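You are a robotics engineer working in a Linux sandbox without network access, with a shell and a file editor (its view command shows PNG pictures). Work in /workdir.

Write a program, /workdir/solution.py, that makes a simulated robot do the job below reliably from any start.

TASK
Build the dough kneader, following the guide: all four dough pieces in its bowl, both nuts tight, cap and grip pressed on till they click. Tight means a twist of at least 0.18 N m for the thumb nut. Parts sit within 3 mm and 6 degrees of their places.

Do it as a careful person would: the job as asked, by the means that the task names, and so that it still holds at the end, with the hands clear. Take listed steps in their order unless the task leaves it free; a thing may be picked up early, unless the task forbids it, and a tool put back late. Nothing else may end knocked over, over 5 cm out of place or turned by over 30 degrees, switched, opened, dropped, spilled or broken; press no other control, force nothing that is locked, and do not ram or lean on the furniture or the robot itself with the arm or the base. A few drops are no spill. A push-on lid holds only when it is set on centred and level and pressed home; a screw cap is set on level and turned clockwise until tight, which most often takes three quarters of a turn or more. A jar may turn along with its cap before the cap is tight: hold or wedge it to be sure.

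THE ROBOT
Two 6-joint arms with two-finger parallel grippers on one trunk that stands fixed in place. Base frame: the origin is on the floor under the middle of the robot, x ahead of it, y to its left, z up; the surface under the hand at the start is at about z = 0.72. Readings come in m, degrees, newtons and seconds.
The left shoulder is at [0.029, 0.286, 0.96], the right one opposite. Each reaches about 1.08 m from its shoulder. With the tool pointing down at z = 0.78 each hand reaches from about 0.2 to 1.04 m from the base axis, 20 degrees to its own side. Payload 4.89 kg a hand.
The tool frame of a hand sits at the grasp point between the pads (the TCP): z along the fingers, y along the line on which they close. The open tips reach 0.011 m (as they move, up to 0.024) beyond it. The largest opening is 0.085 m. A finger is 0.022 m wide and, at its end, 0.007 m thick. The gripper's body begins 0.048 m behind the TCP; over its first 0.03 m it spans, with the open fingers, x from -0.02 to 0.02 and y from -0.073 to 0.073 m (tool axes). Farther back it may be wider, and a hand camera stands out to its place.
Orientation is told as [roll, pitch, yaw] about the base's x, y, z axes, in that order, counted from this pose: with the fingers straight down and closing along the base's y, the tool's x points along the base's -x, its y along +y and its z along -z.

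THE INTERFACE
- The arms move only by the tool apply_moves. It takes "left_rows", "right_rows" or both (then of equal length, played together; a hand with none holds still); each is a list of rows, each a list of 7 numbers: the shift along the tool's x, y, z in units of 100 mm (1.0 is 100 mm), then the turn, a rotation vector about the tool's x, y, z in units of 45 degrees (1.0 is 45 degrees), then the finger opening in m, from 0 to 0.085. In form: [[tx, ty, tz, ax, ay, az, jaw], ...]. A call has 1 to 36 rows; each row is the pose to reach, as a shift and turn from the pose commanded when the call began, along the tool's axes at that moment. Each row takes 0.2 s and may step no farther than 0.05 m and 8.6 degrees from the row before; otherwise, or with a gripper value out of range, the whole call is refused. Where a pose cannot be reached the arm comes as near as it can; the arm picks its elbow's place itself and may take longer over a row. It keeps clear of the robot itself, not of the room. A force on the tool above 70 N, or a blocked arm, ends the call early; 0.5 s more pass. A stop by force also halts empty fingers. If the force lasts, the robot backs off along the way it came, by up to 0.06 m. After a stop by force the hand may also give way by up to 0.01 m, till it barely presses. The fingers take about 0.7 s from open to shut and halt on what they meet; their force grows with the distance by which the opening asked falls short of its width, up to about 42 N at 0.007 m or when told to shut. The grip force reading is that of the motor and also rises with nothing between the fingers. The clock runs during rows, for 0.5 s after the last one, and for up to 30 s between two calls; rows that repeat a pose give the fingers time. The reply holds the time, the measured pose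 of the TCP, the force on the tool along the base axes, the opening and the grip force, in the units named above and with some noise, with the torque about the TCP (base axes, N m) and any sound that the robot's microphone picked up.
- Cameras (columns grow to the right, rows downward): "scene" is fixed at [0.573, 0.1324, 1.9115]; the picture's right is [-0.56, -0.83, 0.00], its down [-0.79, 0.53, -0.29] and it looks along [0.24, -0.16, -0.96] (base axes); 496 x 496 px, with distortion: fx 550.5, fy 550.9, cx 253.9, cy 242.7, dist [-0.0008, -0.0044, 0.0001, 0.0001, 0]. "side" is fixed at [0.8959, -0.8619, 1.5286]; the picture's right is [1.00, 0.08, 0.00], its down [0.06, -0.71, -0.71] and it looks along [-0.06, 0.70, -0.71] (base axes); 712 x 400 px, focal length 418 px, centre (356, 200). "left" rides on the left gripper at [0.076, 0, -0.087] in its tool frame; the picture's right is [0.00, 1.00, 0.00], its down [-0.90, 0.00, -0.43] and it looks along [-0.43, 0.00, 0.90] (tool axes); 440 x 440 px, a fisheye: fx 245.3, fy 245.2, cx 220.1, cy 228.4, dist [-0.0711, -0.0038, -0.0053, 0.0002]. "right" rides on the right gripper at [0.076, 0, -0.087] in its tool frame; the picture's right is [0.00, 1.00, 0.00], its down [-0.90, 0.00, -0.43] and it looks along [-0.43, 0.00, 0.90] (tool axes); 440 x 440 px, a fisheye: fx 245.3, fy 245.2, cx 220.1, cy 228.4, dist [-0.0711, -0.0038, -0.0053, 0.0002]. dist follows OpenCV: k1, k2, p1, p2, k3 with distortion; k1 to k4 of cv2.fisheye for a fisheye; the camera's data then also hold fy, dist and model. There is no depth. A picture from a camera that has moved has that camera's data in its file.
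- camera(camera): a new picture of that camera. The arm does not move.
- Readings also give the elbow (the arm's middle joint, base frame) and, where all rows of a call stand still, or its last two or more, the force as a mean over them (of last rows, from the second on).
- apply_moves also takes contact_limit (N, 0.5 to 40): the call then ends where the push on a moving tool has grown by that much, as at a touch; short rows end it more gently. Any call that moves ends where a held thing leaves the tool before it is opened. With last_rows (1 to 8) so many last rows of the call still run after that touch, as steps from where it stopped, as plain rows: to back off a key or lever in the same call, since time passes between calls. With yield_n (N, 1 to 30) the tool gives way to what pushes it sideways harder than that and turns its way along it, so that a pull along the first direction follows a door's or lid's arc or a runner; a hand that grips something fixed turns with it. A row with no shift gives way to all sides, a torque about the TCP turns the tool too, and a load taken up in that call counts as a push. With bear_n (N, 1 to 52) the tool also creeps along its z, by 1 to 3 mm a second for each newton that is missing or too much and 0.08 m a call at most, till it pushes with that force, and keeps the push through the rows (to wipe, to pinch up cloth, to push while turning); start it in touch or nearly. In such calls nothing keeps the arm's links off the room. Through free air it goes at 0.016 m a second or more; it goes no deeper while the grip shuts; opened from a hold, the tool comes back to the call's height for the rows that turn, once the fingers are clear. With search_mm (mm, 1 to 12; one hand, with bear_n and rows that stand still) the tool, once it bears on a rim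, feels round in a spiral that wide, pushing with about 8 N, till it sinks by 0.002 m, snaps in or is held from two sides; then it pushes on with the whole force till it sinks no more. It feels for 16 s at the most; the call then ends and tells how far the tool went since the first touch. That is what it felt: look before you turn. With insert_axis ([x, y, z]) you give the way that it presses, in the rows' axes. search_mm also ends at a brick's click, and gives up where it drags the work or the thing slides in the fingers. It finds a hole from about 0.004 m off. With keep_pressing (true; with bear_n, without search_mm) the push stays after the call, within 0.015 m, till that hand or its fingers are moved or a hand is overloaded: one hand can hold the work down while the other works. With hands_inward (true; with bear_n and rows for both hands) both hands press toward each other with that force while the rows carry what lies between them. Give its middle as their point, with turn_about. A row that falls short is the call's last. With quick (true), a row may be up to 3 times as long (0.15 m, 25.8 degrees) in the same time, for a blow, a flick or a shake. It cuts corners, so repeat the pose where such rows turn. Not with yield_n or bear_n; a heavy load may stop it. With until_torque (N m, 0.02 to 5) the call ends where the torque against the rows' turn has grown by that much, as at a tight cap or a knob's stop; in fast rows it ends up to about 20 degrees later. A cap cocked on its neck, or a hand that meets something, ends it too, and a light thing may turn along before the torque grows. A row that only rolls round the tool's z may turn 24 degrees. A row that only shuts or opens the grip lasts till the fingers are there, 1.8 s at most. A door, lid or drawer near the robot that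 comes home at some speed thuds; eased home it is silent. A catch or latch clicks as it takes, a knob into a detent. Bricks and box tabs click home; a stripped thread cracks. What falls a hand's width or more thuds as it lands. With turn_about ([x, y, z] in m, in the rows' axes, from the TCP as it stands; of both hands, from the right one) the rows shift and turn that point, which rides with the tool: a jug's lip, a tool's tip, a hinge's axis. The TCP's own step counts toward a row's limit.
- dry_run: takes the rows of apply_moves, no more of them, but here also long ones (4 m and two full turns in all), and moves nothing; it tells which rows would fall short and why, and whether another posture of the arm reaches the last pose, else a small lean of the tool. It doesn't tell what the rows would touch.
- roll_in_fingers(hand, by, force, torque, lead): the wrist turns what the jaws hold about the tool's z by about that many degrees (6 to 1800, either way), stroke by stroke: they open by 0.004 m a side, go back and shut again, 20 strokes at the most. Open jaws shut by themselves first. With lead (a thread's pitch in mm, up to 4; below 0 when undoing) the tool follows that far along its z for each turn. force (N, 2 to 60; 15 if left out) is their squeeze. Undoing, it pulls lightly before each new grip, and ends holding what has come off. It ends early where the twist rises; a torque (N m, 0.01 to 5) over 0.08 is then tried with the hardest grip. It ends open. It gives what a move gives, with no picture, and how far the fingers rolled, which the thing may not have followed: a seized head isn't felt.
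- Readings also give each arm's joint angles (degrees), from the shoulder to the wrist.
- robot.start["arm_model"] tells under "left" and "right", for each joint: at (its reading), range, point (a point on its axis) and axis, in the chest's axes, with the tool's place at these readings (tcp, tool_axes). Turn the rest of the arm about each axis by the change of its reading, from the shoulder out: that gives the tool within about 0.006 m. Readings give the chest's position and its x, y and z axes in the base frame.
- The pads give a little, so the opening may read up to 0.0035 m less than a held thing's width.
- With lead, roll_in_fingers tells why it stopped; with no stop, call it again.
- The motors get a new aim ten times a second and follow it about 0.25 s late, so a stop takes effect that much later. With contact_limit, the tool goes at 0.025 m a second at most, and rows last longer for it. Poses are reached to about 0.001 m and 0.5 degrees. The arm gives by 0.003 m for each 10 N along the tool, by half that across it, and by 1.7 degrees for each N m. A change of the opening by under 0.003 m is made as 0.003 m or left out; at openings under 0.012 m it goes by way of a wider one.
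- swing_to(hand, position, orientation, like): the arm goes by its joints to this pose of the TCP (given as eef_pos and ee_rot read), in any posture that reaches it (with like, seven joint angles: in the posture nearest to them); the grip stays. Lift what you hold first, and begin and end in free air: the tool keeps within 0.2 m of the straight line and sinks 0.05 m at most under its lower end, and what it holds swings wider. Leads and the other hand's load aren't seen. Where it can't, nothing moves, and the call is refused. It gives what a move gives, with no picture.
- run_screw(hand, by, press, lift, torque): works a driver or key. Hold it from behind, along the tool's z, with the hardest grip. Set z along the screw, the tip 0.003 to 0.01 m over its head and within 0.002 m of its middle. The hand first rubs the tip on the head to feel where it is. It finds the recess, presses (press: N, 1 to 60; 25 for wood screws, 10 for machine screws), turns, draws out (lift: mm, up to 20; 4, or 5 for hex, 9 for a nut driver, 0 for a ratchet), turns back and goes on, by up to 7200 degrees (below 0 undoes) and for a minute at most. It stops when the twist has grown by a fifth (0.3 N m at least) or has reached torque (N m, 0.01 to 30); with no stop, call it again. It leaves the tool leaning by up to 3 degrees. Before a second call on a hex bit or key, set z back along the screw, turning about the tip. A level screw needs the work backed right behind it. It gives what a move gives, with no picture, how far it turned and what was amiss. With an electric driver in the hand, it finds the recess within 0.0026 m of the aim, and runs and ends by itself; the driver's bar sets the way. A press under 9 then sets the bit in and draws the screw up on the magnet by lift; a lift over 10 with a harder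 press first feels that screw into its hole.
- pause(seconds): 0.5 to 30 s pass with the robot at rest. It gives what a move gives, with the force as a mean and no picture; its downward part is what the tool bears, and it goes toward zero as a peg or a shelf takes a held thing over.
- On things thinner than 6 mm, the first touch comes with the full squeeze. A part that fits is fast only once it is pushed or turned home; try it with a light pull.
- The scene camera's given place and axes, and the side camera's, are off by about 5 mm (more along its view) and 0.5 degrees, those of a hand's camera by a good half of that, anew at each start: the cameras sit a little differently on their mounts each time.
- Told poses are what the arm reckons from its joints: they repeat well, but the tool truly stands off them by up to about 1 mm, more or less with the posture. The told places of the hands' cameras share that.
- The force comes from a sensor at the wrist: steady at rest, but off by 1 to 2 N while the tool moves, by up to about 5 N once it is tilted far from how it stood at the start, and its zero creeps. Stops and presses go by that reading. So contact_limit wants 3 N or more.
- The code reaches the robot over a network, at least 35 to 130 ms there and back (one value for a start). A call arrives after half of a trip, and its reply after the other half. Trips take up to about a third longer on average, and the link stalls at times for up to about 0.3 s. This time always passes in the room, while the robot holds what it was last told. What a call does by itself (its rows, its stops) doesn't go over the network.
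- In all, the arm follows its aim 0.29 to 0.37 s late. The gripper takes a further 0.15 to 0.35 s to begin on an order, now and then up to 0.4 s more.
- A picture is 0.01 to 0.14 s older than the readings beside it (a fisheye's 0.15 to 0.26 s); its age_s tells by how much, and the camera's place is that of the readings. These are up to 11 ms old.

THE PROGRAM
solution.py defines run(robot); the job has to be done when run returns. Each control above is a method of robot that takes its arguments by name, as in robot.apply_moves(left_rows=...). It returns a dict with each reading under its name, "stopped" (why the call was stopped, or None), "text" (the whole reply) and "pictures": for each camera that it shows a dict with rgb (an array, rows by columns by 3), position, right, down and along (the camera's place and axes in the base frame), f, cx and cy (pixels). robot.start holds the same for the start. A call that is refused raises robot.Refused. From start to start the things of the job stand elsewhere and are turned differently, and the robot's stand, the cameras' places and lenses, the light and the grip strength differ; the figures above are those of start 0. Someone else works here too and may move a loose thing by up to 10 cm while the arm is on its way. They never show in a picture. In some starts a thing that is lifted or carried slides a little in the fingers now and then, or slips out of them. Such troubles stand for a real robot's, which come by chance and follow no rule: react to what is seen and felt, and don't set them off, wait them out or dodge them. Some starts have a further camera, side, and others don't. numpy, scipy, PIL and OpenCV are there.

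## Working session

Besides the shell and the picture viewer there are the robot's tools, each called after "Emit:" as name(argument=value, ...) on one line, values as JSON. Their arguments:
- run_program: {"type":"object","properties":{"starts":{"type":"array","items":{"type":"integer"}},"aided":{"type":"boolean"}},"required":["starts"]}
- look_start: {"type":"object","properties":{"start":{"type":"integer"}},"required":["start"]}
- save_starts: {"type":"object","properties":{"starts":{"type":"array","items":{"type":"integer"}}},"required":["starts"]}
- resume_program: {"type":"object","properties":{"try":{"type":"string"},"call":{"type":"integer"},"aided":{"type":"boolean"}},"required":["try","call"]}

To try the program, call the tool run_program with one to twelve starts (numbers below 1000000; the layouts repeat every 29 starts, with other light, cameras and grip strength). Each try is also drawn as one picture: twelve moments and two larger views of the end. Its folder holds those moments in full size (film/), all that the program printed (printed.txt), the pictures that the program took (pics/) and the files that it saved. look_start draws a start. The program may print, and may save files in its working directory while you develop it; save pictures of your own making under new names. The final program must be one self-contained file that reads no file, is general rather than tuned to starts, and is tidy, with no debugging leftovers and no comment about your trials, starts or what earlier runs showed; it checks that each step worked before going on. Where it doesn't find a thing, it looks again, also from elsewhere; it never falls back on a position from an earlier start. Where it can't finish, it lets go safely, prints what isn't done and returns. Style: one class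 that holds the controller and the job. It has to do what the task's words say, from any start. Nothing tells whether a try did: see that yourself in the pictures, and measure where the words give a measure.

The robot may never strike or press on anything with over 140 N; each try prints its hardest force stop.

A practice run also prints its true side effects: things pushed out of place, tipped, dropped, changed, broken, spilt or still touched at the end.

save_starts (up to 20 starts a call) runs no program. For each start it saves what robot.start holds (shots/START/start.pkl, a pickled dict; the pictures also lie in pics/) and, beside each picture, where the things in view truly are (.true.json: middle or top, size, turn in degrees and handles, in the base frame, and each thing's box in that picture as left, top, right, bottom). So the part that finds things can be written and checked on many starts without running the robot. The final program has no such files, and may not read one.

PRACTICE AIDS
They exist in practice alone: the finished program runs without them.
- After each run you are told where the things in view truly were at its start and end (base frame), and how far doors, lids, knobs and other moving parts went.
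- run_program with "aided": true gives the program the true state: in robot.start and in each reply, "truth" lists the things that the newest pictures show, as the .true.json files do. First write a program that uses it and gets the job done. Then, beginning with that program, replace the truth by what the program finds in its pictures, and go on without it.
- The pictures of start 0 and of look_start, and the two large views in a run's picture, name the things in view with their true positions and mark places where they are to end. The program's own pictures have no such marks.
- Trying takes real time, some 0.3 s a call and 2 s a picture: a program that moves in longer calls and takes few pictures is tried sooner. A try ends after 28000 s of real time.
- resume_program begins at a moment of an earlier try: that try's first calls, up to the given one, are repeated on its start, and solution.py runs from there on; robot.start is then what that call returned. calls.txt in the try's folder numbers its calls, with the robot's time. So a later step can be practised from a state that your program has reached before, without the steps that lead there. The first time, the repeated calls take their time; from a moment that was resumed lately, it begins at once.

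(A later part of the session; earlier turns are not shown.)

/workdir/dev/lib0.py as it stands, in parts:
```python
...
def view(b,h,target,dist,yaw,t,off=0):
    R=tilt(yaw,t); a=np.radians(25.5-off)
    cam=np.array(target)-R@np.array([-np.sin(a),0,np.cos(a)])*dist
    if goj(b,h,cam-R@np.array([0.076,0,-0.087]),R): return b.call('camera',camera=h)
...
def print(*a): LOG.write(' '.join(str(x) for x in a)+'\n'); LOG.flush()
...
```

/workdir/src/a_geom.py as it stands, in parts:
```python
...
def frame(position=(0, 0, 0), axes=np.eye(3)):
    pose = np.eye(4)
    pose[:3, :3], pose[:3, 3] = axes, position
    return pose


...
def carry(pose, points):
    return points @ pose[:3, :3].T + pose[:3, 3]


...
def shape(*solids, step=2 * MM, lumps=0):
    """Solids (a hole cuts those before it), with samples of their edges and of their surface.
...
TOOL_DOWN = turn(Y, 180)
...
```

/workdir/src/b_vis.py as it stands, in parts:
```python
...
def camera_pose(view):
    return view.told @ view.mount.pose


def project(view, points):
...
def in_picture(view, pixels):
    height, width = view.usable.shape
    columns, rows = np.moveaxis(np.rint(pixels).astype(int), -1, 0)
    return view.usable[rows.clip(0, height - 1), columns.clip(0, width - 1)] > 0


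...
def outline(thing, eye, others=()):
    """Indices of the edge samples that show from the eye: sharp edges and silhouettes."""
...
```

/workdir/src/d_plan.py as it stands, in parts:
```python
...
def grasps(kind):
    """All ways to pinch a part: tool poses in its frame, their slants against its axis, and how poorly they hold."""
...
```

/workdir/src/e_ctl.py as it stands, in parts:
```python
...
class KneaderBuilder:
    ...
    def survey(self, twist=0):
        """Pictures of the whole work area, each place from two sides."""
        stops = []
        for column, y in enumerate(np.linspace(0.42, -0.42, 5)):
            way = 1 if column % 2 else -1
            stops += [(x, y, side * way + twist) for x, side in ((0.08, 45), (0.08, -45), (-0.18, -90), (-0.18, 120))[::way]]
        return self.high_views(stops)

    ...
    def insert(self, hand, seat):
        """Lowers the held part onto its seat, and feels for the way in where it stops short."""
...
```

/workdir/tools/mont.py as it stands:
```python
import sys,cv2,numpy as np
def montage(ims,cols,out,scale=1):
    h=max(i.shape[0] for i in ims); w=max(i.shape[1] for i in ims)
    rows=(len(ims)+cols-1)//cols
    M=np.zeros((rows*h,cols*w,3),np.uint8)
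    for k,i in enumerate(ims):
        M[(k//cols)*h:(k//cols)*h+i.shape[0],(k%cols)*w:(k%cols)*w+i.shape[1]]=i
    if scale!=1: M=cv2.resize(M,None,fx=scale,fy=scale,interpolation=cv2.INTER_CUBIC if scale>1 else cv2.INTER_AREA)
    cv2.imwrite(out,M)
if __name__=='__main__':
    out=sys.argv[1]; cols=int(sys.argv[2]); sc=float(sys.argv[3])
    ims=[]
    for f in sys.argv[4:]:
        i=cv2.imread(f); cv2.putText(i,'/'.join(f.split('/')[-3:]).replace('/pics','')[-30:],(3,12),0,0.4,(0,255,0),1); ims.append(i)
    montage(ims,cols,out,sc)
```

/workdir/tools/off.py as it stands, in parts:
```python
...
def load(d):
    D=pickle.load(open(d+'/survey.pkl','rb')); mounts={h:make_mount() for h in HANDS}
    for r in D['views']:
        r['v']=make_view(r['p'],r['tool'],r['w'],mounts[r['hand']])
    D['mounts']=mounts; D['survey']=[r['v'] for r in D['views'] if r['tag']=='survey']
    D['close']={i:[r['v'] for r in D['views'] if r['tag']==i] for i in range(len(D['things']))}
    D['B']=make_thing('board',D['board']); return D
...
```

```bash
cd /workdir && cat tools/off.py dev/z_survey.py && ls runs /tmp/*.pkl /tmp/*.py && cat /tmp/t2.py | head -60
```

```text
import sys,pickle,json,glob,time,numpy as np,cv2
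sys.path.insert(0,'/workdir/tools')
from mont import montage
src=''.join(open(f'/workdir/src/{n}.py').read() for n in sorted(f[13:-3] for f in glob.glob('/workdir/src/[a-d]_*.py')))
open('/tmp/allsrc.py','w').write(src); sys.path.insert(0,'/tmp')
from allsrc import *
def tool_of(r,h): return frame(r[h+'_eef_pos'],Rotation.from_euler('xyz',r[h+'_ee_rot'],degrees=True).as_matrix())@TOOL_DOWN
def draw(view,things,scale=2,box=None,others=True):
    im=cv2.resize(view.image.clip(0,255).astype(np.uint8)[:,:,::-1],None,fx=scale,fy=scale,interpolation=cv2.INTER_CUBIC)
    for t in things:
        sh=outline(t,camera_pose(view)[:3,3],[o for o in things if o is not t and o.kind!='board'] if others else ())
        if len(sh)==0: continue
        px=project(view,carry(t.pose,t.shape.points[sh])); px=px[in_picture(view,px)]
        for p in (px+.5)*scale-.5: 
            im[int(round(p[1])),int(round(p[0]))]=(0,255,0)
            if scale<=2: im[int(round(p[1]))+1,int(round(p[0]))]=(0,255,0)
    if box is not None:
        c=(project(view,box[0])*scale).astype(int); r=box[1]
        im=cv2.copyMakeBorder(im,r,r,r,r,0); c=np.clip(c,0,440*scale); im=im[c[1]:c[1]+2*r,c[0]:c[0]+2*r]
    return im
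NAMES={'kneader base':'base','kneader bowl':'bowl','dough paddle':'paddle','dough piece':'dough','cross bar':'bar','brass bush':'bush','crank arm':'crank','thumb nut':'nut','red cap':'cap','wooden grip':'grip'}
def load(d):
    D=pickle.load(open(d+'/survey.pkl','rb')); mounts={h:make_mount() for h in HANDS}
    for r in D['views']:
        r['v']=make_view(r['p'],r['tool'],r['w'],mounts[r['hand']])
    D['mounts']=mounts; D['survey']=[r['v'] for r in D['views'] if r['tag']=='survey']
    D['close']={i:[r['v'] for r in D['views'] if r['tag']==i] for i in range(len(D['things']))}
    D['B']=make_thing('board',D['board']); return D
def mstr(m): m=m.pose; return ' '.join(f'{x:5.1f}' for x in m[:3,3]*1e3)+' |'+' '.join(f'{x:5.2f}' for x in rotation_vector(m))
RUNS=sorted(glob.glob('/workdir/runs/012_*'))

import pickle,time
NAMES={'kneader base':'base','kneader bowl':'bowl','dough paddle':'paddle','dough piece':'dough','cross bar':'bar','brass bush':'bush','crank arm':'crank','thumb nut':'nut','red cap':'cap','wooden grip':'grip'}
def run(robot):
    b=KneaderBuilder(robot); REC=[]; t0=time.time(); tag=['survey']
    def picture(hand):
        r=b.call('camera',camera=hand); p=r['pictures'][hand]
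        REC.append(dict(p=p,tool=b.tool(hand),w=b.width(hand),hand=hand,truth=r.get('truth'),tag=tag[0]))
    b.picture=picture
    b.find_work_area(); g=b.ground; b.ground=np.maximum(b.ground,0.15)
    b.survey_views(0)
    T=[]
    for r in REC:
        for t in r['truth']:
            if t['name'] in NAMES and not any(u['name']==t['name'] and np.linalg.norm(np.subtract(u['centre'],t['centre']))<0.02 for u in T): T.append(t)
    for t in T:
        k=NAMES[t['name']]; b.things.append(make_thing(k,frame(t['centre'])@turn(Z,t['yaw'])@frame(-SHAPES[k].centre)))
    b.ground=g; x,y=np.moveaxis(map_points(),-1,0); b.ground[(y<-0.48)&(x>-0.12)]=0.12
    nd=0
    for i,t in sorted(enumerate(b.things),key=lambda a:-carry(inverse(b.board.pose),a[1].pose[:3,3])[1]):
        if t.kind=='dough':
            nd+=1
            if nd>1: continue
        tag[0]=i
        try: b.close_views(b.nearer_hand(centre(t)),t)
        except Setback as e: print(t.kind,e)
    pickle.dump(dict(views=REC,board=b.board.pose,start=dict(robot.start),things=T),open('survey.pkl','wb'))
/tmp/allsrc.py
/tmp/cal2_29.pkl
/tmp/cal2_30.pkl
/tmp/cal2_31.pkl
/tmp/cal2_34.pkl
/tmp/cal2_36.pkl
/tmp/cal2_38.pkl
/tmp/cal2_40.pkl
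/tmp/cal2_43.pkl
/tmp/cal2_44.pkl
/tmp/cal2_52.pkl
/tmp/cal2_53.pkl
/tmp/cal2_55.pkl
/tmp/cal_29.pkl
/tmp/cal_30.pkl
/tmp/cal_31.pkl
/tmp/cal_34.pkl
/tmp/cal_36.pkl
/tmp/cal_38.pkl
/tmp/cal_40.pkl
/tmp/cal_43.pkl
/tmp/cal_44.pkl
/tmp/cal_52.pkl
/tmp/cal_53.pkl
/tmp/cal_55.pkl
/tmp/det.py
/tmp/det_29.pkl
/tmp/det_30.pkl
/tmp/det_31.pkl
/tmp/det_34.pkl
/tmp/det_36.pkl
/tmp/det_38.pkl
/tmp/det_40.pkl
/tmp/det_43.pkl
/tmp/det_44.pkl
/tmp/det_52.pkl
/tmp/det_53.pkl
/tmp/det_55.pkl
/tmp/dims.pkl
/tmp/dims.py
/tmp/h.py
/tmp/t.py
/tmp/t1.py
/tmp/t2.py
/tmp/t3.py
/tmp/t4.py
/tmp/t5.py
/tmp/t6.py

runs:
003_start1
004_start3
005_start24
005_start5
006_start3
007_start3
008_start3
009_start3
010_start3
011_start29
011_start30
012_start29
012_start30
012_start31
012_start34
012_start36
012_start38
012_start40
012_start43
012_start44
012_start52
012_start53
012_start55
import sys; sys.path.insert(0,'/workdir/tools')
from off import *
cv2.setNumThreads(1)
kind=sys.argv[1]; ims=[]
for d in [r for r in RUNS if r[-2:] in sys.argv[2].split(',')]:
    D=load(d); b=D['B']; b.pose,m=pickle.load(open('/tmp/cal_'+d[-2:]+'.pkl','rb'))
    for h in HANDS: D['mounts'][h].pose=m[h]
    for i,t in enumerate(D['things']):
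        if NAMES[t['name']]!=kind or not D['close'][i]: continue
        V=D['close'][i]; t0=time.time(); G=[]
        for r in rest_poses(kind):
            g=make_thing(kind,frame(np.array(t['centre'])-carry(r,SHAPES[kind].centre))@r); G.append(fit(g,V,(6,3)))
        G=sorted(G,key=lambda g:-g.match)[:8]; G=sorted([fit(g,V,(2,1)) for g in G],key=lambda g:-g.match)
        print(d[-2:],t['tilt'],[(round(float(g.match),2),round(g.score),round(lean(g.pose))) for g in G],round(time.time()-t0,1))
        row=[]
        for v in V: row+= [draw(v,[],4,(centre(G[0]),130)),draw(v,G[:1],4,(centre(G[0]),130))]
        ims.append(np.hstack(row))
cv2.imwrite(f'v/m_{kind}.png',np.vstack(ims))
```

View /workdir/start0/pics/000_scene.png

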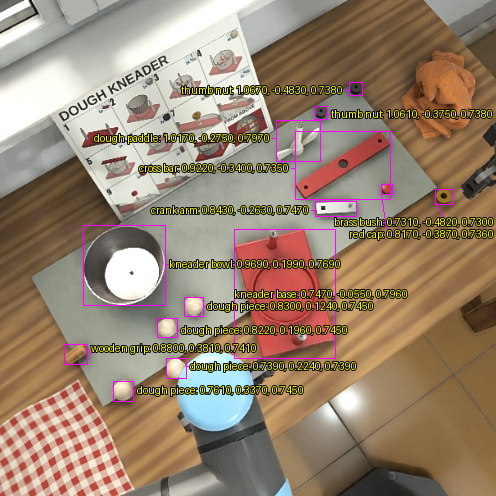

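```bash
cd /workdir && cat > tools/full.py <<'EOF'
import sys,pickle,json,glob,time,numpy as np,cv2
sys.path.insert(0,'/workdir/tools')
from mont import montage
import os
src=''.join(open(f).read() for f in sorted(glob.glob('/workdir/src/*.py')))
name=f'fullsrc{os.getpid()}'
open(f'/tmp/{name}.py','w').write(src); sys.path.insert(0,'/tmp')
exec(f'from {name} import *')
M=sys.modules[name]
import atexit; atexit.register(lambda: os.remove(f'/tmp/{name}.py'))
def tool_of(r,h): return frame(r[h+'_eef_pos'],Rotation.from_euler('xyz',r[h+'_ee_rot'],degrees=True).as_matrix())@TOOL_DOWN
def draw(view,things,scale=2,box=None,others=True):
    im=cv2.resize(view.image.clip(0,255).astype(np.uint8)[:,:,::-1],None,fx=scale,fy=scale,interpolation=cv2.INTER_CUBIC)
    for t in things:
        sh=outline(t,camera_pose(view)[:3,3],[o for o in things if o is not t and o.kind!='board'] if others else ())
        if len(sh)==0: continue
        px=project(view,carry(t.pose,t.shape.points[sh])); px=px[in_picture(view,px)]
        for p in (px+.5)*scale-.5: 
            im[int(round(p[1])),int(round(p[0]))]=(0,255,0)
            if scale<=2: im[int(round(p[1]))+1,int(round(p[0]))]=(0,255,0)
    if box is not None:
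        c=(project(view,box[0])*scale).astype(int); r=box[1]
        im=cv2.copyMakeBorder(im,r,r,r,r,0); c=np.clip(c,0,440*scale); im=im[c[1]:c[1]+2*r,c[0]:c[0]+2*r]
    return im
EOF
cat > /tmp/p1.py <<'EOF'
import sys; sys.path.insert(0,'/workdir/tools')
from full import *
for k in PINCHES:
    t0=time.time(); p,s,c=grasps(k); print(k,len(p),'slants',s.min(),s.max(),sorted(set(s.tolist()))[:30],'cost',c.min().round(2),c.max().round(2),round(time.time()-t0,1))
D=pickle.load(open('/tmp/cal2_29.pkl','rb')); print(type(D),[type(d) for d in D]); print(D[2][:2])
EOF
python /tmp/p1.py; ls runs/010_start3; tail -n 30 runs/010_start3/printed.txt | cut -c1-400; head -c 1500 runs/010_start3/calls.txt
```

```text
bowl 6096 slants 0.0 67.5 [0.0, 7.5, 15.0, 22.5, 30.0, 37.5, 45.0, 52.5, 60.0, 67.5] cost 0.5 3.51 0.2
paddle 12144 slants 0.0 120.0 [0.0, 7.5, 15.0, 22.5, 30.0, 37.5, 45.0, 52.5, 60.0, 67.5, 75.0, 82.5, 90.0, 97.5, 105.0, 112.5, 120.0] cost 0.53 5.03 0.2
dough 18432 slants 0.0 180.0 [0.0, 7.5, 15.0, 22.5, 30.0, 37.5, 45.0, 52.5, 60.0, 67.5, 75.0, 82.5, 90.0, 97.5, 105.0, 112.5, 120.0, 127.5, 135.0, 142.5, 150.0, 157.5, 165.0, 172.5, 180.0] cost 0.58 5.74 0.1
bar 862 slants 0.0 180.0 [0.0, 7.5, 15.0, 22.5, 30.0, 37.5, 45.0, 52.5, 127.5, 135.0, 142.5, 150.0, 157.5, 165.0, 172.5, 180.0] cost 1.03 5.46 0.2
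nut 18216 slants 0.0 180.0 [0.0, 7.5, 15.0, 22.5, 30.0, 37.5, 45.0, 52.5, 60.0, 67.5, 75.0, 82.5, 90.0, 97.5, 105.0, 112.5, 120.0, 127.5, 135.0, 142.5, 150.0, 157.5, 165.0, 172.5, 180.0] cost 0.95 5.9 0.2
bush 18432 slants 0.0 180.0 [0.0, 7.5, 15.0, 22.5, 30.0, 37.5, 45.0, 52.5, 60.0, 67.5, 75.0, 82.5, 90.0, 97.5, 105.0, 112.5, 120.0, 127.5, 135.0, 142.5, 150.0, 157.5, 165.0, 172.5, 180.0] cost 1.12 4.83 0.2
crank 1244 slants 0.0 180.0 [0.0, 7.5, 15.0, 22.5, 30.0, 37.5, 45.0, 52.5, 60.0, 67.5, 75.0, 82.5, 90.0, 97.5, 105.0, 112.5, 120.0, 127.5, 135.0, 142.5, 150.0, 157.5, 165.0, 172.5, 180.0] cost 0.89 5.76 0.1
cap 18312 slants 0.0 180.0 [0.0, 7.5, 15.0, 22.5, 30.0, 37.5, 45.0, 52.5, 60.0, 67.5, 75.0, 82.5, 90.0, 97.5, 105.0, 112.5, 120.0, 127.5, 135.0, 142.5, 150.0, 157.5, 165.0, 172.5, 180.0] cost 1.03 6.0 0.1
grip 18264 slants 0.0 180.0 [0.0, 7.5, 15.0, 22.5, 30.0, 37.5, 45.0, 52.5, 60.0, 67.5, 75.0, 82.5, 90.0, 97.5, 105.0, 112.5, 120.0, 127.5, 135.0, 142.5, 150.0, 157.5, 165.0, 172.5, 180.0] cost 0.78 5.92 0.2
<class 'tuple'> [<class 'numpy.ndarray'>, <class 'dict'>, <class 'list'>]
[('base', array([[-0.94366738, -0.32830212, -0.04134724,  0.74987722],
       [ 0.32875449, -0.94440485, -0.00446879, -0.05490133],
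       [-0.03758142, -0.01781015,  0.99913484,  0.72682382],
       [ 0.        ,  0.        ,  0.        ,  1.        ]])), ('bowl', array([[ 0.99993037,  0.00931247, -0.00724731,  0.96953049],
       [-0.00932373,  0.99995537, -0.00152259,  0.19874186],
       [ 0.00723281,  0.00159006,  0.99997258,  0.72891316],
       [ 0.        ,  0.        ,  0.        ,  1.        ]]))]
calls.txt
film
film.png
log.txt
pics
printed.txt
solution.py
1 2.3 s apply_moves
2 5.0 s apply_moves
3 6.8 s apply_moves
4 10.7 s apply_moves
5 10.8 s camera
6 14.3 s apply_moves
7 16.0 s apply_moves
8 17.3 s apply_moves
9 17.4 s camera
10 19.3 s apply_moves
11 21.1 s apply_moves
12 22.4 s apply_moves
13 22.4 s camera
14 23.8 s apply_moves
15 25.5 s apply_moves
16 26.8 s apply_moves
17 26.8 s camera
18 30.2 s apply_moves
19 31.9 s apply_moves
20 33.2 s apply_moves
21 33.3 s camera
```

```bash
cd /workdir && grep -rh -i "heard" runs/*/printed.txt | cut -c1-300 | sort | uniq -c | sort -rn | head; cat dev/lib0.py | head -80; cat dev/e5.py
```

```text
import numpy as np, cv2, json, time, pickle
from scipy.spatial.transform import Rotation as Rot
R0=np.diag([-1.,1,-1])
def rpy(r,p,y): return Rot.from_euler('xyz',[r,p,y],degrees=True).as_matrix()@R0
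class B:
    def __init__(s,robot):
        s.r=robot; s.last=dict(robot.start); s.jaw={'left':0.085,'right':0.085}
    def pose(s,h):
        return np.array(s.last[h+'_eef_pos']), rpy(*s.last[h+'_ee_rot'])
    def call(s,name,**k):
        t=time.time()
        r=getattr(s.r,name)(**k)
        for a,b in r.items(): s.last[a]=b
        return r
    def rows(s,h,p,R=None,jaw=None,step=0.045,ang=8,hold=0):
        p0,R_0=s.pose(h)
        if R is None: R=R_0
        if jaw is None: jaw=s.jaw[h]
        d=R_0.T@(np.array(p)-p0); rv=Rot.from_matrix(R_0.T@R).as_rotvec(degrees=True)
        n=max(1,int(np.ceil(max(np.linalg.norm(d)/step,np.linalg.norm(rv)/ang))))
        return [list(d*k/n*10)+list(rv*k/n/45)+[jaw] for k in list(range(1,n+1))+[n]*hold]
    def go(s,h,p,R=None,jaw=None,step=0.045,hold=0,**k):
        while True:
            rows=s.rows(h,p,R,jaw,step,hold=hold)
            if jaw is not None: s.jaw[h]=jaw
            r=s.call('apply_moves',**{h+'_rows':rows[:36]},**k)
            if len(rows)<=36 or r['stopped']: break
        q,Rq=s.pose(h)
        print('go',h,np.round(p,4),'err',np.round((q-p)*1000,1),r['stopped'],s.last[h+'_ft_force'],s.last[h+'_gripper_width'],s.last[h+'_joint angles'],list(r.get('pictures',{})))
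        return r
    def look(s,h,target,dist,yaw=0,pitch=0):
        R=rpy(0,pitch,yaw)
        cam=np.array(target)-R@np.array([-0.43,0,0.9])*dist
        s.go(h,cam-R@np.array([0.076,0,-0.087]),R)
        return s.call('camera',camera=h)
L1,L2,D4,D5,D6=0.425,0.392,0.134,0.1,0.242
Z=np.array([0,0,1.])
def fk(h,q):
    s=1 if h=='right' else -1; q=np.radians(q); f=s*q[0]
    u=np.array([np.cos(f),np.sin(f),0]); n=np.array([-u[1],u[0],0])
    S=np.array([0.06,-s*0.42,0.96]); E=S+L1*(np.sin(q[1])*u+np.cos(q[1])*Z); P=E+L2*(np.sin(q[1]+q[2])*u+np.cos(q[1]+q[2])*Z)
    b=q[1]+q[2]-q[3]; e=np.cos(b)*u-np.sin(b)*Z; d0=-np.cos(b)*Z-np.sin(b)*u; W=P+s*D4*n+D5*e
    d=q[4]-np.pi/2; z=np.cos(d)*d0-s*np.sin(d)*n; x=Rot.from_rotvec(s*z*q[5]).apply(-e)
    return W+D6*z,np.stack([x,np.cross(z,x),z],1)
def ik(h,p,R):
    s=1 if h=='right' else -1; z=R[:,2]; rel=p-D6*z-np.array([0.06,-s*0.42,0.96])
    f=np.arctan2(rel[1],rel[0])-s*np.arcsin(D4/np.hypot(*rel[:2]))
    u=np.array([np.cos(f),np.sin(f),0]); n=np.array([-u[1],u[0],0])
    d=np.arcsin(-s*z@n); b=np.arctan2(-z@u,-z[2]); e=np.cos(b)*u-np.sin(b)*Z; P=rel-D5*e
    r,hh=P@u,P[2]; c=(r*r+hh*hh-L1*L1-L2*L2)/(2*L1*L2)
    if abs(c)>1: return None
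    q4=np.arccos(c); q2=np.arctan2(r,hh)-np.arctan2(L2*np.sin(q4),L1+L2*c)
    return np.degrees([s*f,q2,q4,q2+q4-b,d+np.pi/2,s*np.arctan2(np.cross(-e,R[:,0])@z,-e@R[:,0])])
def joints(b,h): return np.array(b.last[h+'_joint angles'])[[0,1,3,4,5,6]]
def goj(b,h,p,R,jaw=None,hold=2):
    p=np.array(p,float)
    q1=ik(h,p,R)
    if q1 is None or abs(q1[5])>173: print('unreachable',p,q1); return False
    q0=ik(h,*b.pose(h)); 
    if jaw is not None: b.jaw[h]=jaw
    n=1
    while True:
        P=[fk(h,q0+(q1-q0)*k/n) for k in range(n+1)]
        if all(np.linalg.norm(a[0]-c[0])<0.046 and Rot.from_matrix(a[1].T@c[1]).magnitude()<np.radians(8) for a,c in zip(P,P[1:])): break
        n+=1
    P=P[1:]+[P[-1]]*hold
    while P:
        p0,R_0=b.pose(h)
        rows=[list(R_0.T@(a-p0)*10)+list(Rot.from_matrix(R_0.T@c).as_rotvec(degrees=True)/45)+[b.jaw[h]] for a,c in P[:20]]; P=P[20:]
        r=b.call('apply_moves',**{h+'_rows':rows})
        if r['stopped']: print('STOP',r['stopped']); break
    q,Rq=b.pose(h)
    print('goj',h,np.round(p,3),'err',np.round((q-p)*1000,1),np.round(Rot.from_matrix(Rq@R.T).as_rotvec(degrees=True),1),np.round(joints(b,h)-q1,1))
    return True
def tilt(yaw,t): return Rot.from_euler('z',yaw,degrees=True).as_matrix()@rpy(0,t,0)
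def view(b,h,target,dist,yaw,t,off=0):
    R=tilt(yaw,t); a=np.radians(25.5-off)
    cam=np.array(target)-R@np.array([-np.sin(a),0,np.cos(a)])*dist
    if goj(b,h,cam-R@np.array([0.076,0,-0.087]),R): return b.call('camera',camera=h)
LOG=open('log.txt','w')
def run(robot):
    b=B(robot); A=np.array; h='right'; b.jaw[h]=0.041
    rel(b,h,[0,0,0.07])
    bc=A([0.8177,-0.1003,0.729])
    c=A([0.686,-0.515,0.729]); off=A([0,0,0.0355])
    pick(b,h,c+off,0,0.06); R=tilt(0,0)
    to(b,h,bc+off+[0,0,0.19],R); to2(b,h,bc+off+[0.002,0,0.165],R,step=0.01); b.call('camera',camera=h)
    mv(b,h,bc+off+[0.002,0,0.11],step=0.002,contact_limit=3,hold=0,tag='bush down'); truth(b,'brass bush')
    still(b,h,10,bear_n=8,search_mm=3); truth(b,'brass bush')
    still(b,h,10,bear_n=25); truth(b,'brass bush')
    grip(b,h,0.06); rel(b,h,[0,0,0.07]); b.call('camera',camera=h); truth(b,'brass bush'); truth(b,'dough paddle')
    c,yaw=cen(b,'crank arm',0.729); u=A([np.cos(np.radians(yaw)),np.sin(np.radians(yaw)),0]); hole=c-0.0315*u
    off=A([0,0,0.0265])
    pick(b,h,hole+0.0*u+off,yaw-180,0.055); R=tilt(90+4,0)
    to(b,h,bc+off+[0,0,0.2],R); to2(b,h,bc+off+[0.001,0,0.165],R,step=0.01); b.call('camera',camera=h)
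    mv(b,h,bc+off+[0.001,0,0.13],step=0.001,contact_limit=3,hold=0,tag='crank down'); truth(b,'crank arm')
    still(b,h,10,bear_n=8,search_mm=3); truth(b,'crank arm');  truth(b,'dough paddle')
    still(b,h,10,bear_n=25); truth(b,'crank arm')
    grip(b,h,0.055); rel(b,h,[0,0,0.07]); b.call('camera',camera=h); truth(b,'crank arm'); truth(b,'dough paddle')
    c,yaw=cen(b,'red cap',0.72); off=A([0,0,0.026])
    pick(b,h,c+off,0,0.05); R=tilt(90,0)
    to(b,h,bc+off+[0,0,0.2],R); to2(b,h,bc+off+[0.001,0,0.168],R,step=0.01); b.call('camera',camera=h)
    mv(b,h,bc+off+[0.001,0,0.145],step=0.001,contact_limit=3,hold=0,tag='cap down'); truth(b,'red cap')
    still(b,h,10,bear_n=8,search_mm=3); truth(b,'red cap')
    for f in (15,25,35,50):
        still(b,h,15,bear_n=f); truth(b,'red cap')
    grip(b,h,0.055); rel(b,h,[0,0,0.07]); b.call('camera',camera=h); truth(b)
    to(b,h,[0.55,-0.45,1.0],tilt(0,0),jaw=0.085)
```

```bash
cd /workdir && ls runs/*/ | head -50; grep -rh -i "heard" runs/*/log.txt | cut -c1-400 | head -8; sed -n 80,120p dev/lib0.py; tail -n 32 runs/010_start3/log.txt | cut -c1-330
```

```text
runs/003_start1/:
pics

runs/004_start3/:
calls.txt
film
film.png
pics
printed.txt
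solution.py

runs/005_start24/:
calls.txt
film
film.png
pics
printed.txt
solution.py

runs/005_start5/:
calls.txt
film
film.png
pics
printed.txt
solution.py

runs/006_start3/:
calls.txt
film
film.png
log.txt
pics
printed.txt
solution.py

runs/007_start3/:
calls.txt
film
film.png
log.txt
pics
printed.txt
solution.py

runs/008_start3/:
calls.txt
film
film.png
log.txt
still{'bear_n': 15} right 499.2 [0.8185, -0.1003, 0.9076] [-0.6, 0.0, 89.9] F [-3.8, -4.5, 15.6] T [-0.16, 0.19, 0.01] w 0.0216 41.6 None | heard: snap
LOG=open('log.txt','w')
def print(*a): LOG.write(' '.join(str(x) for x in a)+'\n'); LOG.flush()
def st(b,h,tag='',r=None):
    L=b.last; extra=''
    if r is not None: extra=str(r['stopped'])+' | '+' | '.join(l for l in r['text'].split('\n') if not l.startswith(('left_','right_','chest','time_s','left joints','right joints','stopped')))
    print(tag,h,L['time_s'],L[h+'_eef_pos'],L[h+'_ee_rot'],'F',L[h+'_ft_force'],'T',L[h+'_torque'],'w',L[h+'_gripper_width'],L[h+'_finger_force'],extra)
def mv(b,h,p,R=None,jaw=None,step=0.04,hold=1,tag='mv',**k):
    rows=b.rows(h,p,R,jaw,step,hold=hold)
    if jaw is not None: b.jaw[h]=jaw
    r=b.call('apply_moves',**{h+'_rows':rows},**k); st(b,h,tag,r); return r
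def to(b,h,p,R,jaw=None):
    goj(b,h,p,R,jaw)
def grip(b,h,w,n=5):
    b.jaw[h]=w; r=b.call('apply_moves',**{h+'_rows':[[0]*6+[w]]*n}); st(b,h,f'grip {w}',r); return r
def still(b,h,n=5,tag='still',**k):
    r=b.call('apply_moves',**{h+'_rows':[[0]*6+[b.jaw[h]]]*n},**k); st(b,h,tag+str(k),r); return r
def truth(b,name=None,show=True):
    r=b.call('camera',camera='scene'); T=[t for t in r['truth'] if name is None or t['name']==name]
    if show: print('TRUTH',[(t['name'],t['centre'],t.get('yaw'),t.get('tilt')) for t in T])
    return T
def rel(b,h,d,**k): return mv(b,h,b.pose(h)[0]+np.array(d),**k)
def to2(b,h,p,R=None,**k):
    mv(b,h,p,R,hold=2,**k); mv(b,h,p,R,hold=2,tag='fine')
def cen(b,name,z=None):
    t=truth(b,name)[0]; c=np.array(t['centre']); 
    if z is not None: c[2]=z
    return c,t['yaw']
def pick(b,h,c,yaw,w,t=0):
    R=tilt(yaw,t); to(b,h,c+[-0.03,0,0.13],R,jaw=w); mv(b,h,c-R[:,2]*0.04); to2(b,h,c,R); grip(b,h,0); b.call('camera',camera=h); mv(b,h,c+[-0.01,0,0.03]); mv(b,h,[c[0]-0.06,c[1],0.95])
goj left [0.5 0.4 1.1] err [-0.5 -0.4  0. ] [-0.1  0.   0. ] [ 0.  -0.1  0.1 -0.  -0.1  0. ]
goj right [ 0.55 -0.15  1.  ] err [ 0.1  0.3 -0.5] [ 0.  -0.1  0. ] [0.  0.1 0.1 0.2 0.  0. ]
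grip 0.085 right 6.8 [0.5502, -0.1499, 0.9996] [0.0, -0.1, 0.0] F [0.3, -0.2, -0.1] T [0.04, 0.04, 0.01] w 0.0853 0.0 None | 
goj left [0.55  0.039 1.131] err [ 0.6  0.7 -0.1] [-0.1  0.1  0.2] [-0.1  0.   0.1  0.2 -0.1  0.2]
 right 10.7 [0.5503, -0.1501, 0.9996] [0.0, -0.1, 0.0] F [0.2, -0.3, -0.2] T [0.04, 0.03, 0.01] w 0.0853 0.1 
goj right [ 0.55 -0.15  1.  ] err [ 0.  -0.2  0.3] [0.  0.  0.1] [ 0.   0.1 -0.1 -0.1  0.  -0.1]
grip 0.085 right 16.0 [0.5501, -0.1502, 1.0003] [0.0, 0.0, 90.1] F [0.6, -0.3, -0.1] T [0.04, 0.09, 0.0] w 0.0853 0.1 None | 
goj left [0.55  0.039 1.131] err [ 0.4 -0.3 -0.2] [-0.1  0.1  0.1] [-0.   0.   0.1  0.5 -0.   0.5]
 right 17.3 [0.55, -0.1502, 1.0003] [0.0, 0.0, 90.1] F [0.4, -0.4, -0.2] T [0.08, 0.06, -0.01] w 0.0853 0.0 
goj right [ 0.55 -0.15  1.  ] err [ 0.1 -0.1 -0.4] [0.  0.  0.1] [ 0.   0.1  0.  -0.   0.  -0.1]
grip 0.04 right 21.1 [0.5501, -0.1501, 0.9996] [0.0, 0.0, 90.1] F [0.2, -0.2, -0.4] T [0.04, 0.04, 0.0] w 0.04 0.1 None | 
goj left [0.55  0.039 1.131] err [-0.8 -0.3  0.8] [-0.1 -0.4 -0.3] [-0.  -0.1 -0.1 -0.4 -0.1 -0.7]
 right 22.4 [0.5501, -0.1501, 0.9997] [0.0, 0.0, 90.1] F [0.4, -0.2, -0.2] T [0.04, 0.06, 0.0] w 0.04 0.0 
goj right [ 0.55 -0.15  1.  ] err [ 0.1 -0.1 -0.3] [ 0.   0.  -0.4] [ 0.   0.1  0.  -0.   0.   0.4]
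grip 0.0 right 25.5 [0.5501, -0.1501, 0.9997] [0.0, 0.0, 89.6] F [0.2, -0.2, -0.2] T [0.04, 0.03, -0.01] w 0.0 31.6 None | 
goj left [0.55  0.039 1.131] err [ 0.1 -0.1 -0.2] [0.4 0.1 0.2] [ 0.2  0.  -0.1  0.2  0.5  0.6]
 right 26.8 [0.5501, -0.1501, 0.9997] [0.0, 0.0, 89.6] F [0.1, -0.2, -0.2] T [0.05, 0.01, 0.0] w 0.0 31.4 
goj right [ 0.55 -0.15  1.  ] err [ 0.1 -0.1  0.1] [-0.2  0.   0.2] [ 0.1  0.1 -0.1 -0.1  0.2 -0.1]
grip 0.03 right 31.9 [0.5501, -0.1501, 1.0001] [0.2, 0.0, 170.2] F [-0.2, -0.1, 0.1] T [0.02, -0.03, 0.0] w 0.03 0.0 None | 
goj left [0.55  0.039 1.131] err [ 0.2 -0.1 -0.3] [-0.1  0.1  0.1] [-0.   0.   0.1  0.5 -0.   0.5]
 right 33.2 [0.5501, -0.1501, 1.0001] [0.2, 0.0, 170.2] F [-0.1, -0.2, 0.1] T [0.04, -0.03, 0.0] w 0.03 0.0 
```

```bash
cd /workdir && grep -h -E "^(mv|still|grip|cap|nut|roll|bush|crank)" runs/009_start3/log.txt | cut -c1-420 | tail -32; grep -h -i -E "roll|twist" runs/00[678]_start3/log.txt | cut -c1-600 | head -12
```

```text
mv right 377.7 [0.6264, -0.515, 0.9506] [0.2, 0.0, 0.1] F [0.4, 0.0, -1.6] T [0.02, 0.05, -0.01] w 0.0335 41.1 None | 
mv right 382.9 [0.8198, -0.1009, 0.9291] [0.0, 0.1, 0.1] F [0.1, -0.2, -0.3] T [0.03, 0.03, 0.01] w 0.0335 41.2 None | 
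bush down right 389.4 [0.82, -0.1006, 0.891] [0.0, 0.1, 0.1] F [-0.1, -0.1, 0.6] T [0.02, -0.01, 0.01] w 0.0335 41.4 stopped in row 22 (right hand): the force on the tool changed by as much as was asked; the commanded pose now lies on the row's line, as far along as the tool got | 
still{'bear_n': 8, 'search_mm': 3} right 398.5 [0.8174, -0.1019, 0.8797] [0.1, 1.0, 0.0] F [-0.3, -0.5, 1.7] T [0.06, 0.04, 0.03] w 0.0335 40.7 stopped in row 10 (right hand): it sank and bears again, or is held from two sides; the commanded pose is now the measured one | the right tool went since the first touch: [-0.0026, -0.0013, -0.0112]
still{'bear_n': 25} right 401.2 [0.8174, -0.1018, 0.8786] [0.0, 0.5, -0.2] F [-2.9, -2.7, 24.2] T [-0.03, 0.09, -0.1] w 0.0335 40.8 None | 
grip 0.06 right 404.5 [0.8179, -0.1018, 0.8787] [0.0, 0.5, -0.2] F [-0.3, 0.0, 0.6] T [0.0, -0.04, 0.02] w 0.0608 0.1 None | 
mv right 405.8 [0.8178, -0.1018, 0.9356] [0.0, 1.0, -0.2] F [0.1, -0.2, -0.8] T [0.02, 0.02, -0.01] w 0.0608 0.0 None | 
mv right 410.1 [0.7048, -0.253, 0.7951] [0.1, 0.0, -54.8] F [0.1, 0.0, -0.3] T [0.0, 0.03, 0.02] w 0.0556 0.1 None | 
mv right 411.4 [0.705, -0.253, 0.7554] [0.1, 0.0, -54.8] F [0.3, 0.0, 0.6] T [0.01, 0.05, 0.02] w 0.0556 0.1 None | 
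grip 0 right 415.1 [0.705, -0.253, 0.7554] [0.1, 0.0, -55.3] F [0.0, 0.0, 0.8] T [0.01, 0.06, 0.01] w 0.0259 41.8 None | 
mv right 416.2 [0.6957, -0.2523, 0.7862] [0.1, 0.0, -55.3] F [0.3, -0.3, -1.0] T [0.04, 0.04, -0.02] w 0.0259 41.7 None | 
mv right 418.1 [0.6453, -0.2525, 0.9506] [-0.1, 0.1, -55.3] F [0.2, 0.0, -1.4] T [-0.01, 0.02, -0.01] w 0.0259 42.3 None | 
mv right 425.7 [0.8187, -0.1008, 0.9207] [-0.1, 0.0, 94.3] F [0.4, -0.1, -0.7] T [0.05, 0.06, 0.01] w 0.0259 41.7 None | 
crank down right 434.0 [0.8191, -0.1001, 0.8923] [-0.1, 0.0, 93.8] F [-0.3, 0.1, 0.9] T [0.04, 0.01, 0.02] w 0.0259 41.5 stopped in row 32 (right hand): the force on the tool changed by as much as was asked; the commanded pose now lies on the row's line, as far along as the tool got | 
still{'bear_n': 8, 'search_mm': 3} right 451.4 [0.8178, -0.0965, 0.8925] [-0.4, 1.0, 93.0] F [-2.8, -10.3, 7.8] T [-0.12, 0.14, 0.03] w 0.0259 41.4 None | the right tool went since the first touch: [-0.0014, 0.0034, 0.0001]
still{'bear_n': 25} right 454.3 [0.8179, -0.0963, 0.8924] [-0.7, 1.3, 94.2] F [-3.3, -11.5, 24.9] T [-0.15, 0.21, -0.01] w 0.0259 41.6 None | 
grip 0.055 right 457.6 [0.8183, -0.0966, 0.8924] [-0.6, 1.3, 94.2] F [0.1, 0.2, -0.1] T [-0.04, 0.02, 0.0] w 0.0556 0.0 None | 
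mv right 458.9 [0.8173, -0.0935, 0.9491] [-0.7, 0.8, 94.2] F [0.0, 0.2, -0.6] T [-0.04, 0.0, -0.01] w 0.0556 0.1 None | 
mv right 464.9 [0.6039, -0.5828, 0.7856] [0.0, 0.2, 0.3] F [-0.1, 0.1, 0.0] T [-0.01, -0.01, 0.02] w 0.0505 0.1 None | 
mv right 466.2 [0.604, -0.5833, 0.7461] [0.0, 0.2, -0.2] F [0.2, 0.1, 0.1] T [-0.01, 0.03, 0.02] w 0.0505 0.1 None | 
grip 0 right 469.8 [0.6039, -0.5832, 0.7463] [0.0, -0.3, -0.1] F [0.3, -0.2, 0.2] T [0.03, 0.04, 0.02] w 0.0216 41.6 None | 
mv right 471.0 [0.5942, -0.5824, 0.7762] [0.0, -0.3, -0.1] F [0.3, 0.1, -0.6] T [-0.01, 0.04, -0.02] w 0.0216 41.9 None | 
mv right 472.9 [0.5445, -0.5833, 0.9499] [0.0, -0.3, -0.1] F [0.0, 0.3, -0.6] T [-0.04, 0.01, -0.01] w 0.0216 41.7 None | 
mv right 478.9 [0.8192, -0.1002, 0.9229] [-0.2, 0.2, 90.0] F [0.2, 0.0, 0.1] T [0.0, 0.04, 0.02] w 0.0216 41.5 None | 
cap down right 484.4 [0.8185, -0.1002, 0.9088] [-0.2, 0.2, 90.0] F [0.4, 0.0, 1.1] T [0.02, 0.06, 0.02] w 0.0216 42.0 stopped in row 18 (right hand): the force on the tool changed by as much as was asked; the commanded pose now lies on the row's line, as far along as the tool got | 
still{'bear_n': 8, 'search_mm': 3} right 495.4 [0.8183, -0.0996, 0.9085] [-0.5, -0.1, 89.9] F [-0.1, -1.1, 1.1] T [-0.08, 0.02, 0.0] w 0.0216 42.1 stopped in row 10 (right hand): it sank and bears again, or is held from two sides; the commanded pose is now the measured one | the right tool went since the first touch: [-0.0004, 0.0006, 0.0002]
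still{'bear_n': 15} right 499.2 [0.8185, -0.1003, 0.9076] [-0.6, 0.0, 89.9] F [-3.8, -4.5, 15.6] T [-0.16, 0.19, 0.01] w 0.0216 41.6 None | heard: snap
still{'bear_n': 25} right 503.1 [0.8186, -0.1003, 0.9075] [-0.8, -0.1, 89.9] F [-5.5, -4.8, 25.1] T [-0.13, 0.21, 0.02] w 0.0216 41.6 None | 
still{'bear_n': 35} right 506.8 [0.819, -0.1001, 0.9055] [-0.9, -0.2, 90.0] F [-7.6, -5.8, 34.0] T [-0.09, 0.31, 0.03] w 0.0216 42.5 None | 
still{'bear_n': 50} right 510.6 [0.8191, -0.1, 0.9051] [-1.0, -0.3, 89.9] F [-10.2, -7.1, 49.7] T [-0.06, 0.44, 0.02] w 0.0216 41.4 None | 
grip 0.055 right 513.9 [0.8191, -0.1002, 0.9053] [-0.8, -0.4, 90.0] F [0.0, 0.1, 0.0] T [-0.02, -0.01, 0.01] w 0.0556 0.1 None | 
mv right 515.2 [0.8187, -0.0994, 0.9465] [-0.8, -0.4, 90.0] F [0.2, 0.3, -0.6] T [-0.04, 0.02, -0.02] w 0.0556 0.0 None | 
roll right 225.7 [0.8175, -0.2067, 0.8892] [0.6, 0.1, -1.5] F [0.1, -0.2, 0.0] T [0.04, 0.02, 0.0] w 0.0408 0.0 None | fingers rolled: 720.0 | strokes: 6
roll right 281.9 [0.8173, -0.2067, 0.887] [0.3, 0.1, -1.2] F [0.3, -0.2, 0.1] T [0.05, 0.04, -0.01] w 0.0408 0.1 None | fingers rolled: 720.0 | strokes: 6
roll right 337.4 [0.8176, -0.2067, 0.8853] [0.3, 0.2, -1.6] F [0.3, 0.1, -0.1] T [-0.01, 0.05, 0.01] w 0.0408 0.0 None | fingers rolled: 720.0 | strokes: 6
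roll right 351.0 [0.8176, -0.2066, 0.8852] [0.2, 0.2, -18.1] F [0.3, 0.1, -0.4] T [0.0, 0.05, 0.0] w 0.0408 0.1 the twist at the wrist rose to the torque asked for | fingers rolled: 13.0 | strokes: 2
roll right 363.8 [0.8177, -0.2066, 0.8853] [0.1, 0.2, -18.7] F [0.2, 0.0, -0.4] T [0.0, 0.04, -0.01] w 0.0408 0.0 the twist at the wrist rose to the torque asked for | fingers rolled: 0.0 | strokes: 2
```

```bash
cd /workdir && python - <<'EOF'
import pickle
D=pickle.load(open('runs/012_start29/survey.pkl','rb'))
print(D['start']['text'][:1500]); print(D['start'].keys())
for t in D['start']['truth']: print(t)
EOF
```

```text
time_s: 0.0
left_eef_pos: [0.5452, 0.1295, 1.1494]
left_ee_rot: [0.0, 0.0, 0.0]
left_ft_force: [0.0, 0.0, 0.0]
left_torque: [0.0, 0.0, 0.0]
left_gripper_width: 0.0851
left_finger_force: 0.1
left_joint angles: [17.2, 7.8, 0.0, 80.7, 88.5, 90.0, 17.2]
left_elbow: [0.113, 0.396, 1.381]
right_eef_pos: [0.5083, -0.2378, 1.0449]
right_ee_rot: [0.0, 0.0, -0.1]
right_ft_force: [0.0, 0.0, 0.0]
right_torque: [0.0, 0.0, 0.0]
right_gripper_width: 0.0851
right_finger_force: 0.0
right_joint angles: [6.1, -2.0, 0.0, 106.4, 104.5, 90.0, 6.1]
right_elbow: [0.0452, -0.415, 1.3851]
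chest position: [-0.0, 0.0001, 0.96]
chest axes: [[1.0, -0.0004, 0.0], [0.0004, 1.0, 0.0], [0.0, 0.0, 1.0]]
dict_keys(['stopped', 'text', 'time_s', 'left_eef_pos', 'left_ee_rot', 'left_ft_force', 'left_torque', 'left_gripper_width', 'left_finger_force', 'left_joint angles', 'left_elbow', 'right_eef_pos', 'right_ee_rot', 'right_ft_force', 'right_torque', 'right_gripper_width', 'right_finger_force', 'right_joint angles', 'right_elbow', 'chest position', 'chest axes', 'truth', 'pictures', 'arm_model'])
{'name': 'kneader base', 'centre': [0.747, -0.055, 0.796], 'size': [0.25, 0.16, 0.138], 'yaw': -19.0, 'tilt': 3, 'foot_top_z': [0.719, 0.872]}
{'name': 'kneader bowl', 'centre': [0.969, 0.199, 0.769], 'size': [0.168, 0.168, 0.08], 'yaw': -100.0, 'tilt': 0, 'foot_top_z': [0.729, 0.809]}
{'name': 'dough paddle', 'centre': [1.017, -0.275, 0.797], 'size': [0.12, 0.032, 0.136], 'yaw': -90.0, 'tilt': 0, 'foot_top_z': [0.729, 0.865]}
{'name': 'dough piece', 'centre': [0.739, 0.224, 0.739], 'size': [0.04, 0.04, 0.032], 'yaw': 81.0, 'tilt': 19, 'foot_top_z': [0.717, 0.762]}
{'name': 'dough piece', 'centre': [0.761, 0.337, 0.745], 'size': [0.04, 0.04, 0.032], 'yaw': 176.0, 'tilt': 0, 'foot_top_z': [0.729, 0.761]}
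{'name': 'dough piece', 'centre': [0.822, 0.196, 0.745], 'size': [0.04, 0.04, 0.032], 'yaw': 50.0, 'tilt': 0, 'foot_top_z': [0.729, 0.761]}
{'name': 'dough piece', 'centre': [0.83, 0.124, 0.745], 'size': [0.04, 0.04, 0.032], 'yaw': 120.0, 'tilt': 0, 'foot_top_z': [0.729, 0.761]}
{'name': 'cross bar', 'centre': [0.922, -0.34, 0.735], 'size': [0.244, 0.04, 0.012], 'yaw': -90.0, 'tilt': 0, 'foot_top_z': [0.729, 0.741]}
{'name': 'brass bush', 'centre': [0.731, -0.483, 0.73], 'size': [0.034, 0.032, 0.021], 'yaw': -12.0, 'tilt': 0, 'foot_top_z': [0.72, 0.741]}
{'name': 'crank arm', 'centre': [0.843, -0.263, 0.747], 'size': [0.089, 0.026, 0.036], 'yaw': -120.0, 'tilt': 0, 'foot_top_z': [0.729, 0.765]}
{'name': 'thumb nut', 'centre': [1.061, -0.375, 0.738], 'size': [0.029, 0.029, 0.018], 'yaw': 101.0, 'tilt': 0, 'foot_top_z': [0.729, 0.747]}
{'name': 'thumb nut', 'centre': [1.067, -0.484, 0.738], 'size': [0.029, 0.029, 0.018], 'yaw': 68.0, 'tilt': 0, 'foot_top_z': [0.729, 0.747]}
{'name': 'red cap', 'centre': [0.817, -0.387, 0.736], 'size': [0.022, 0.022, 0.015], 'yaw': -35.0, 'tilt': 0, 'foot_top_z': [0.729, 0.744]}
{'name': 'wooden grip', 'centre': [0.881, 0.38, 0.741], 'size': [0.027, 0.027, 0.043], 'yaw': 93.0, 'tilt': 86, 'foot_top_z': [0.727, 0.756]}
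```

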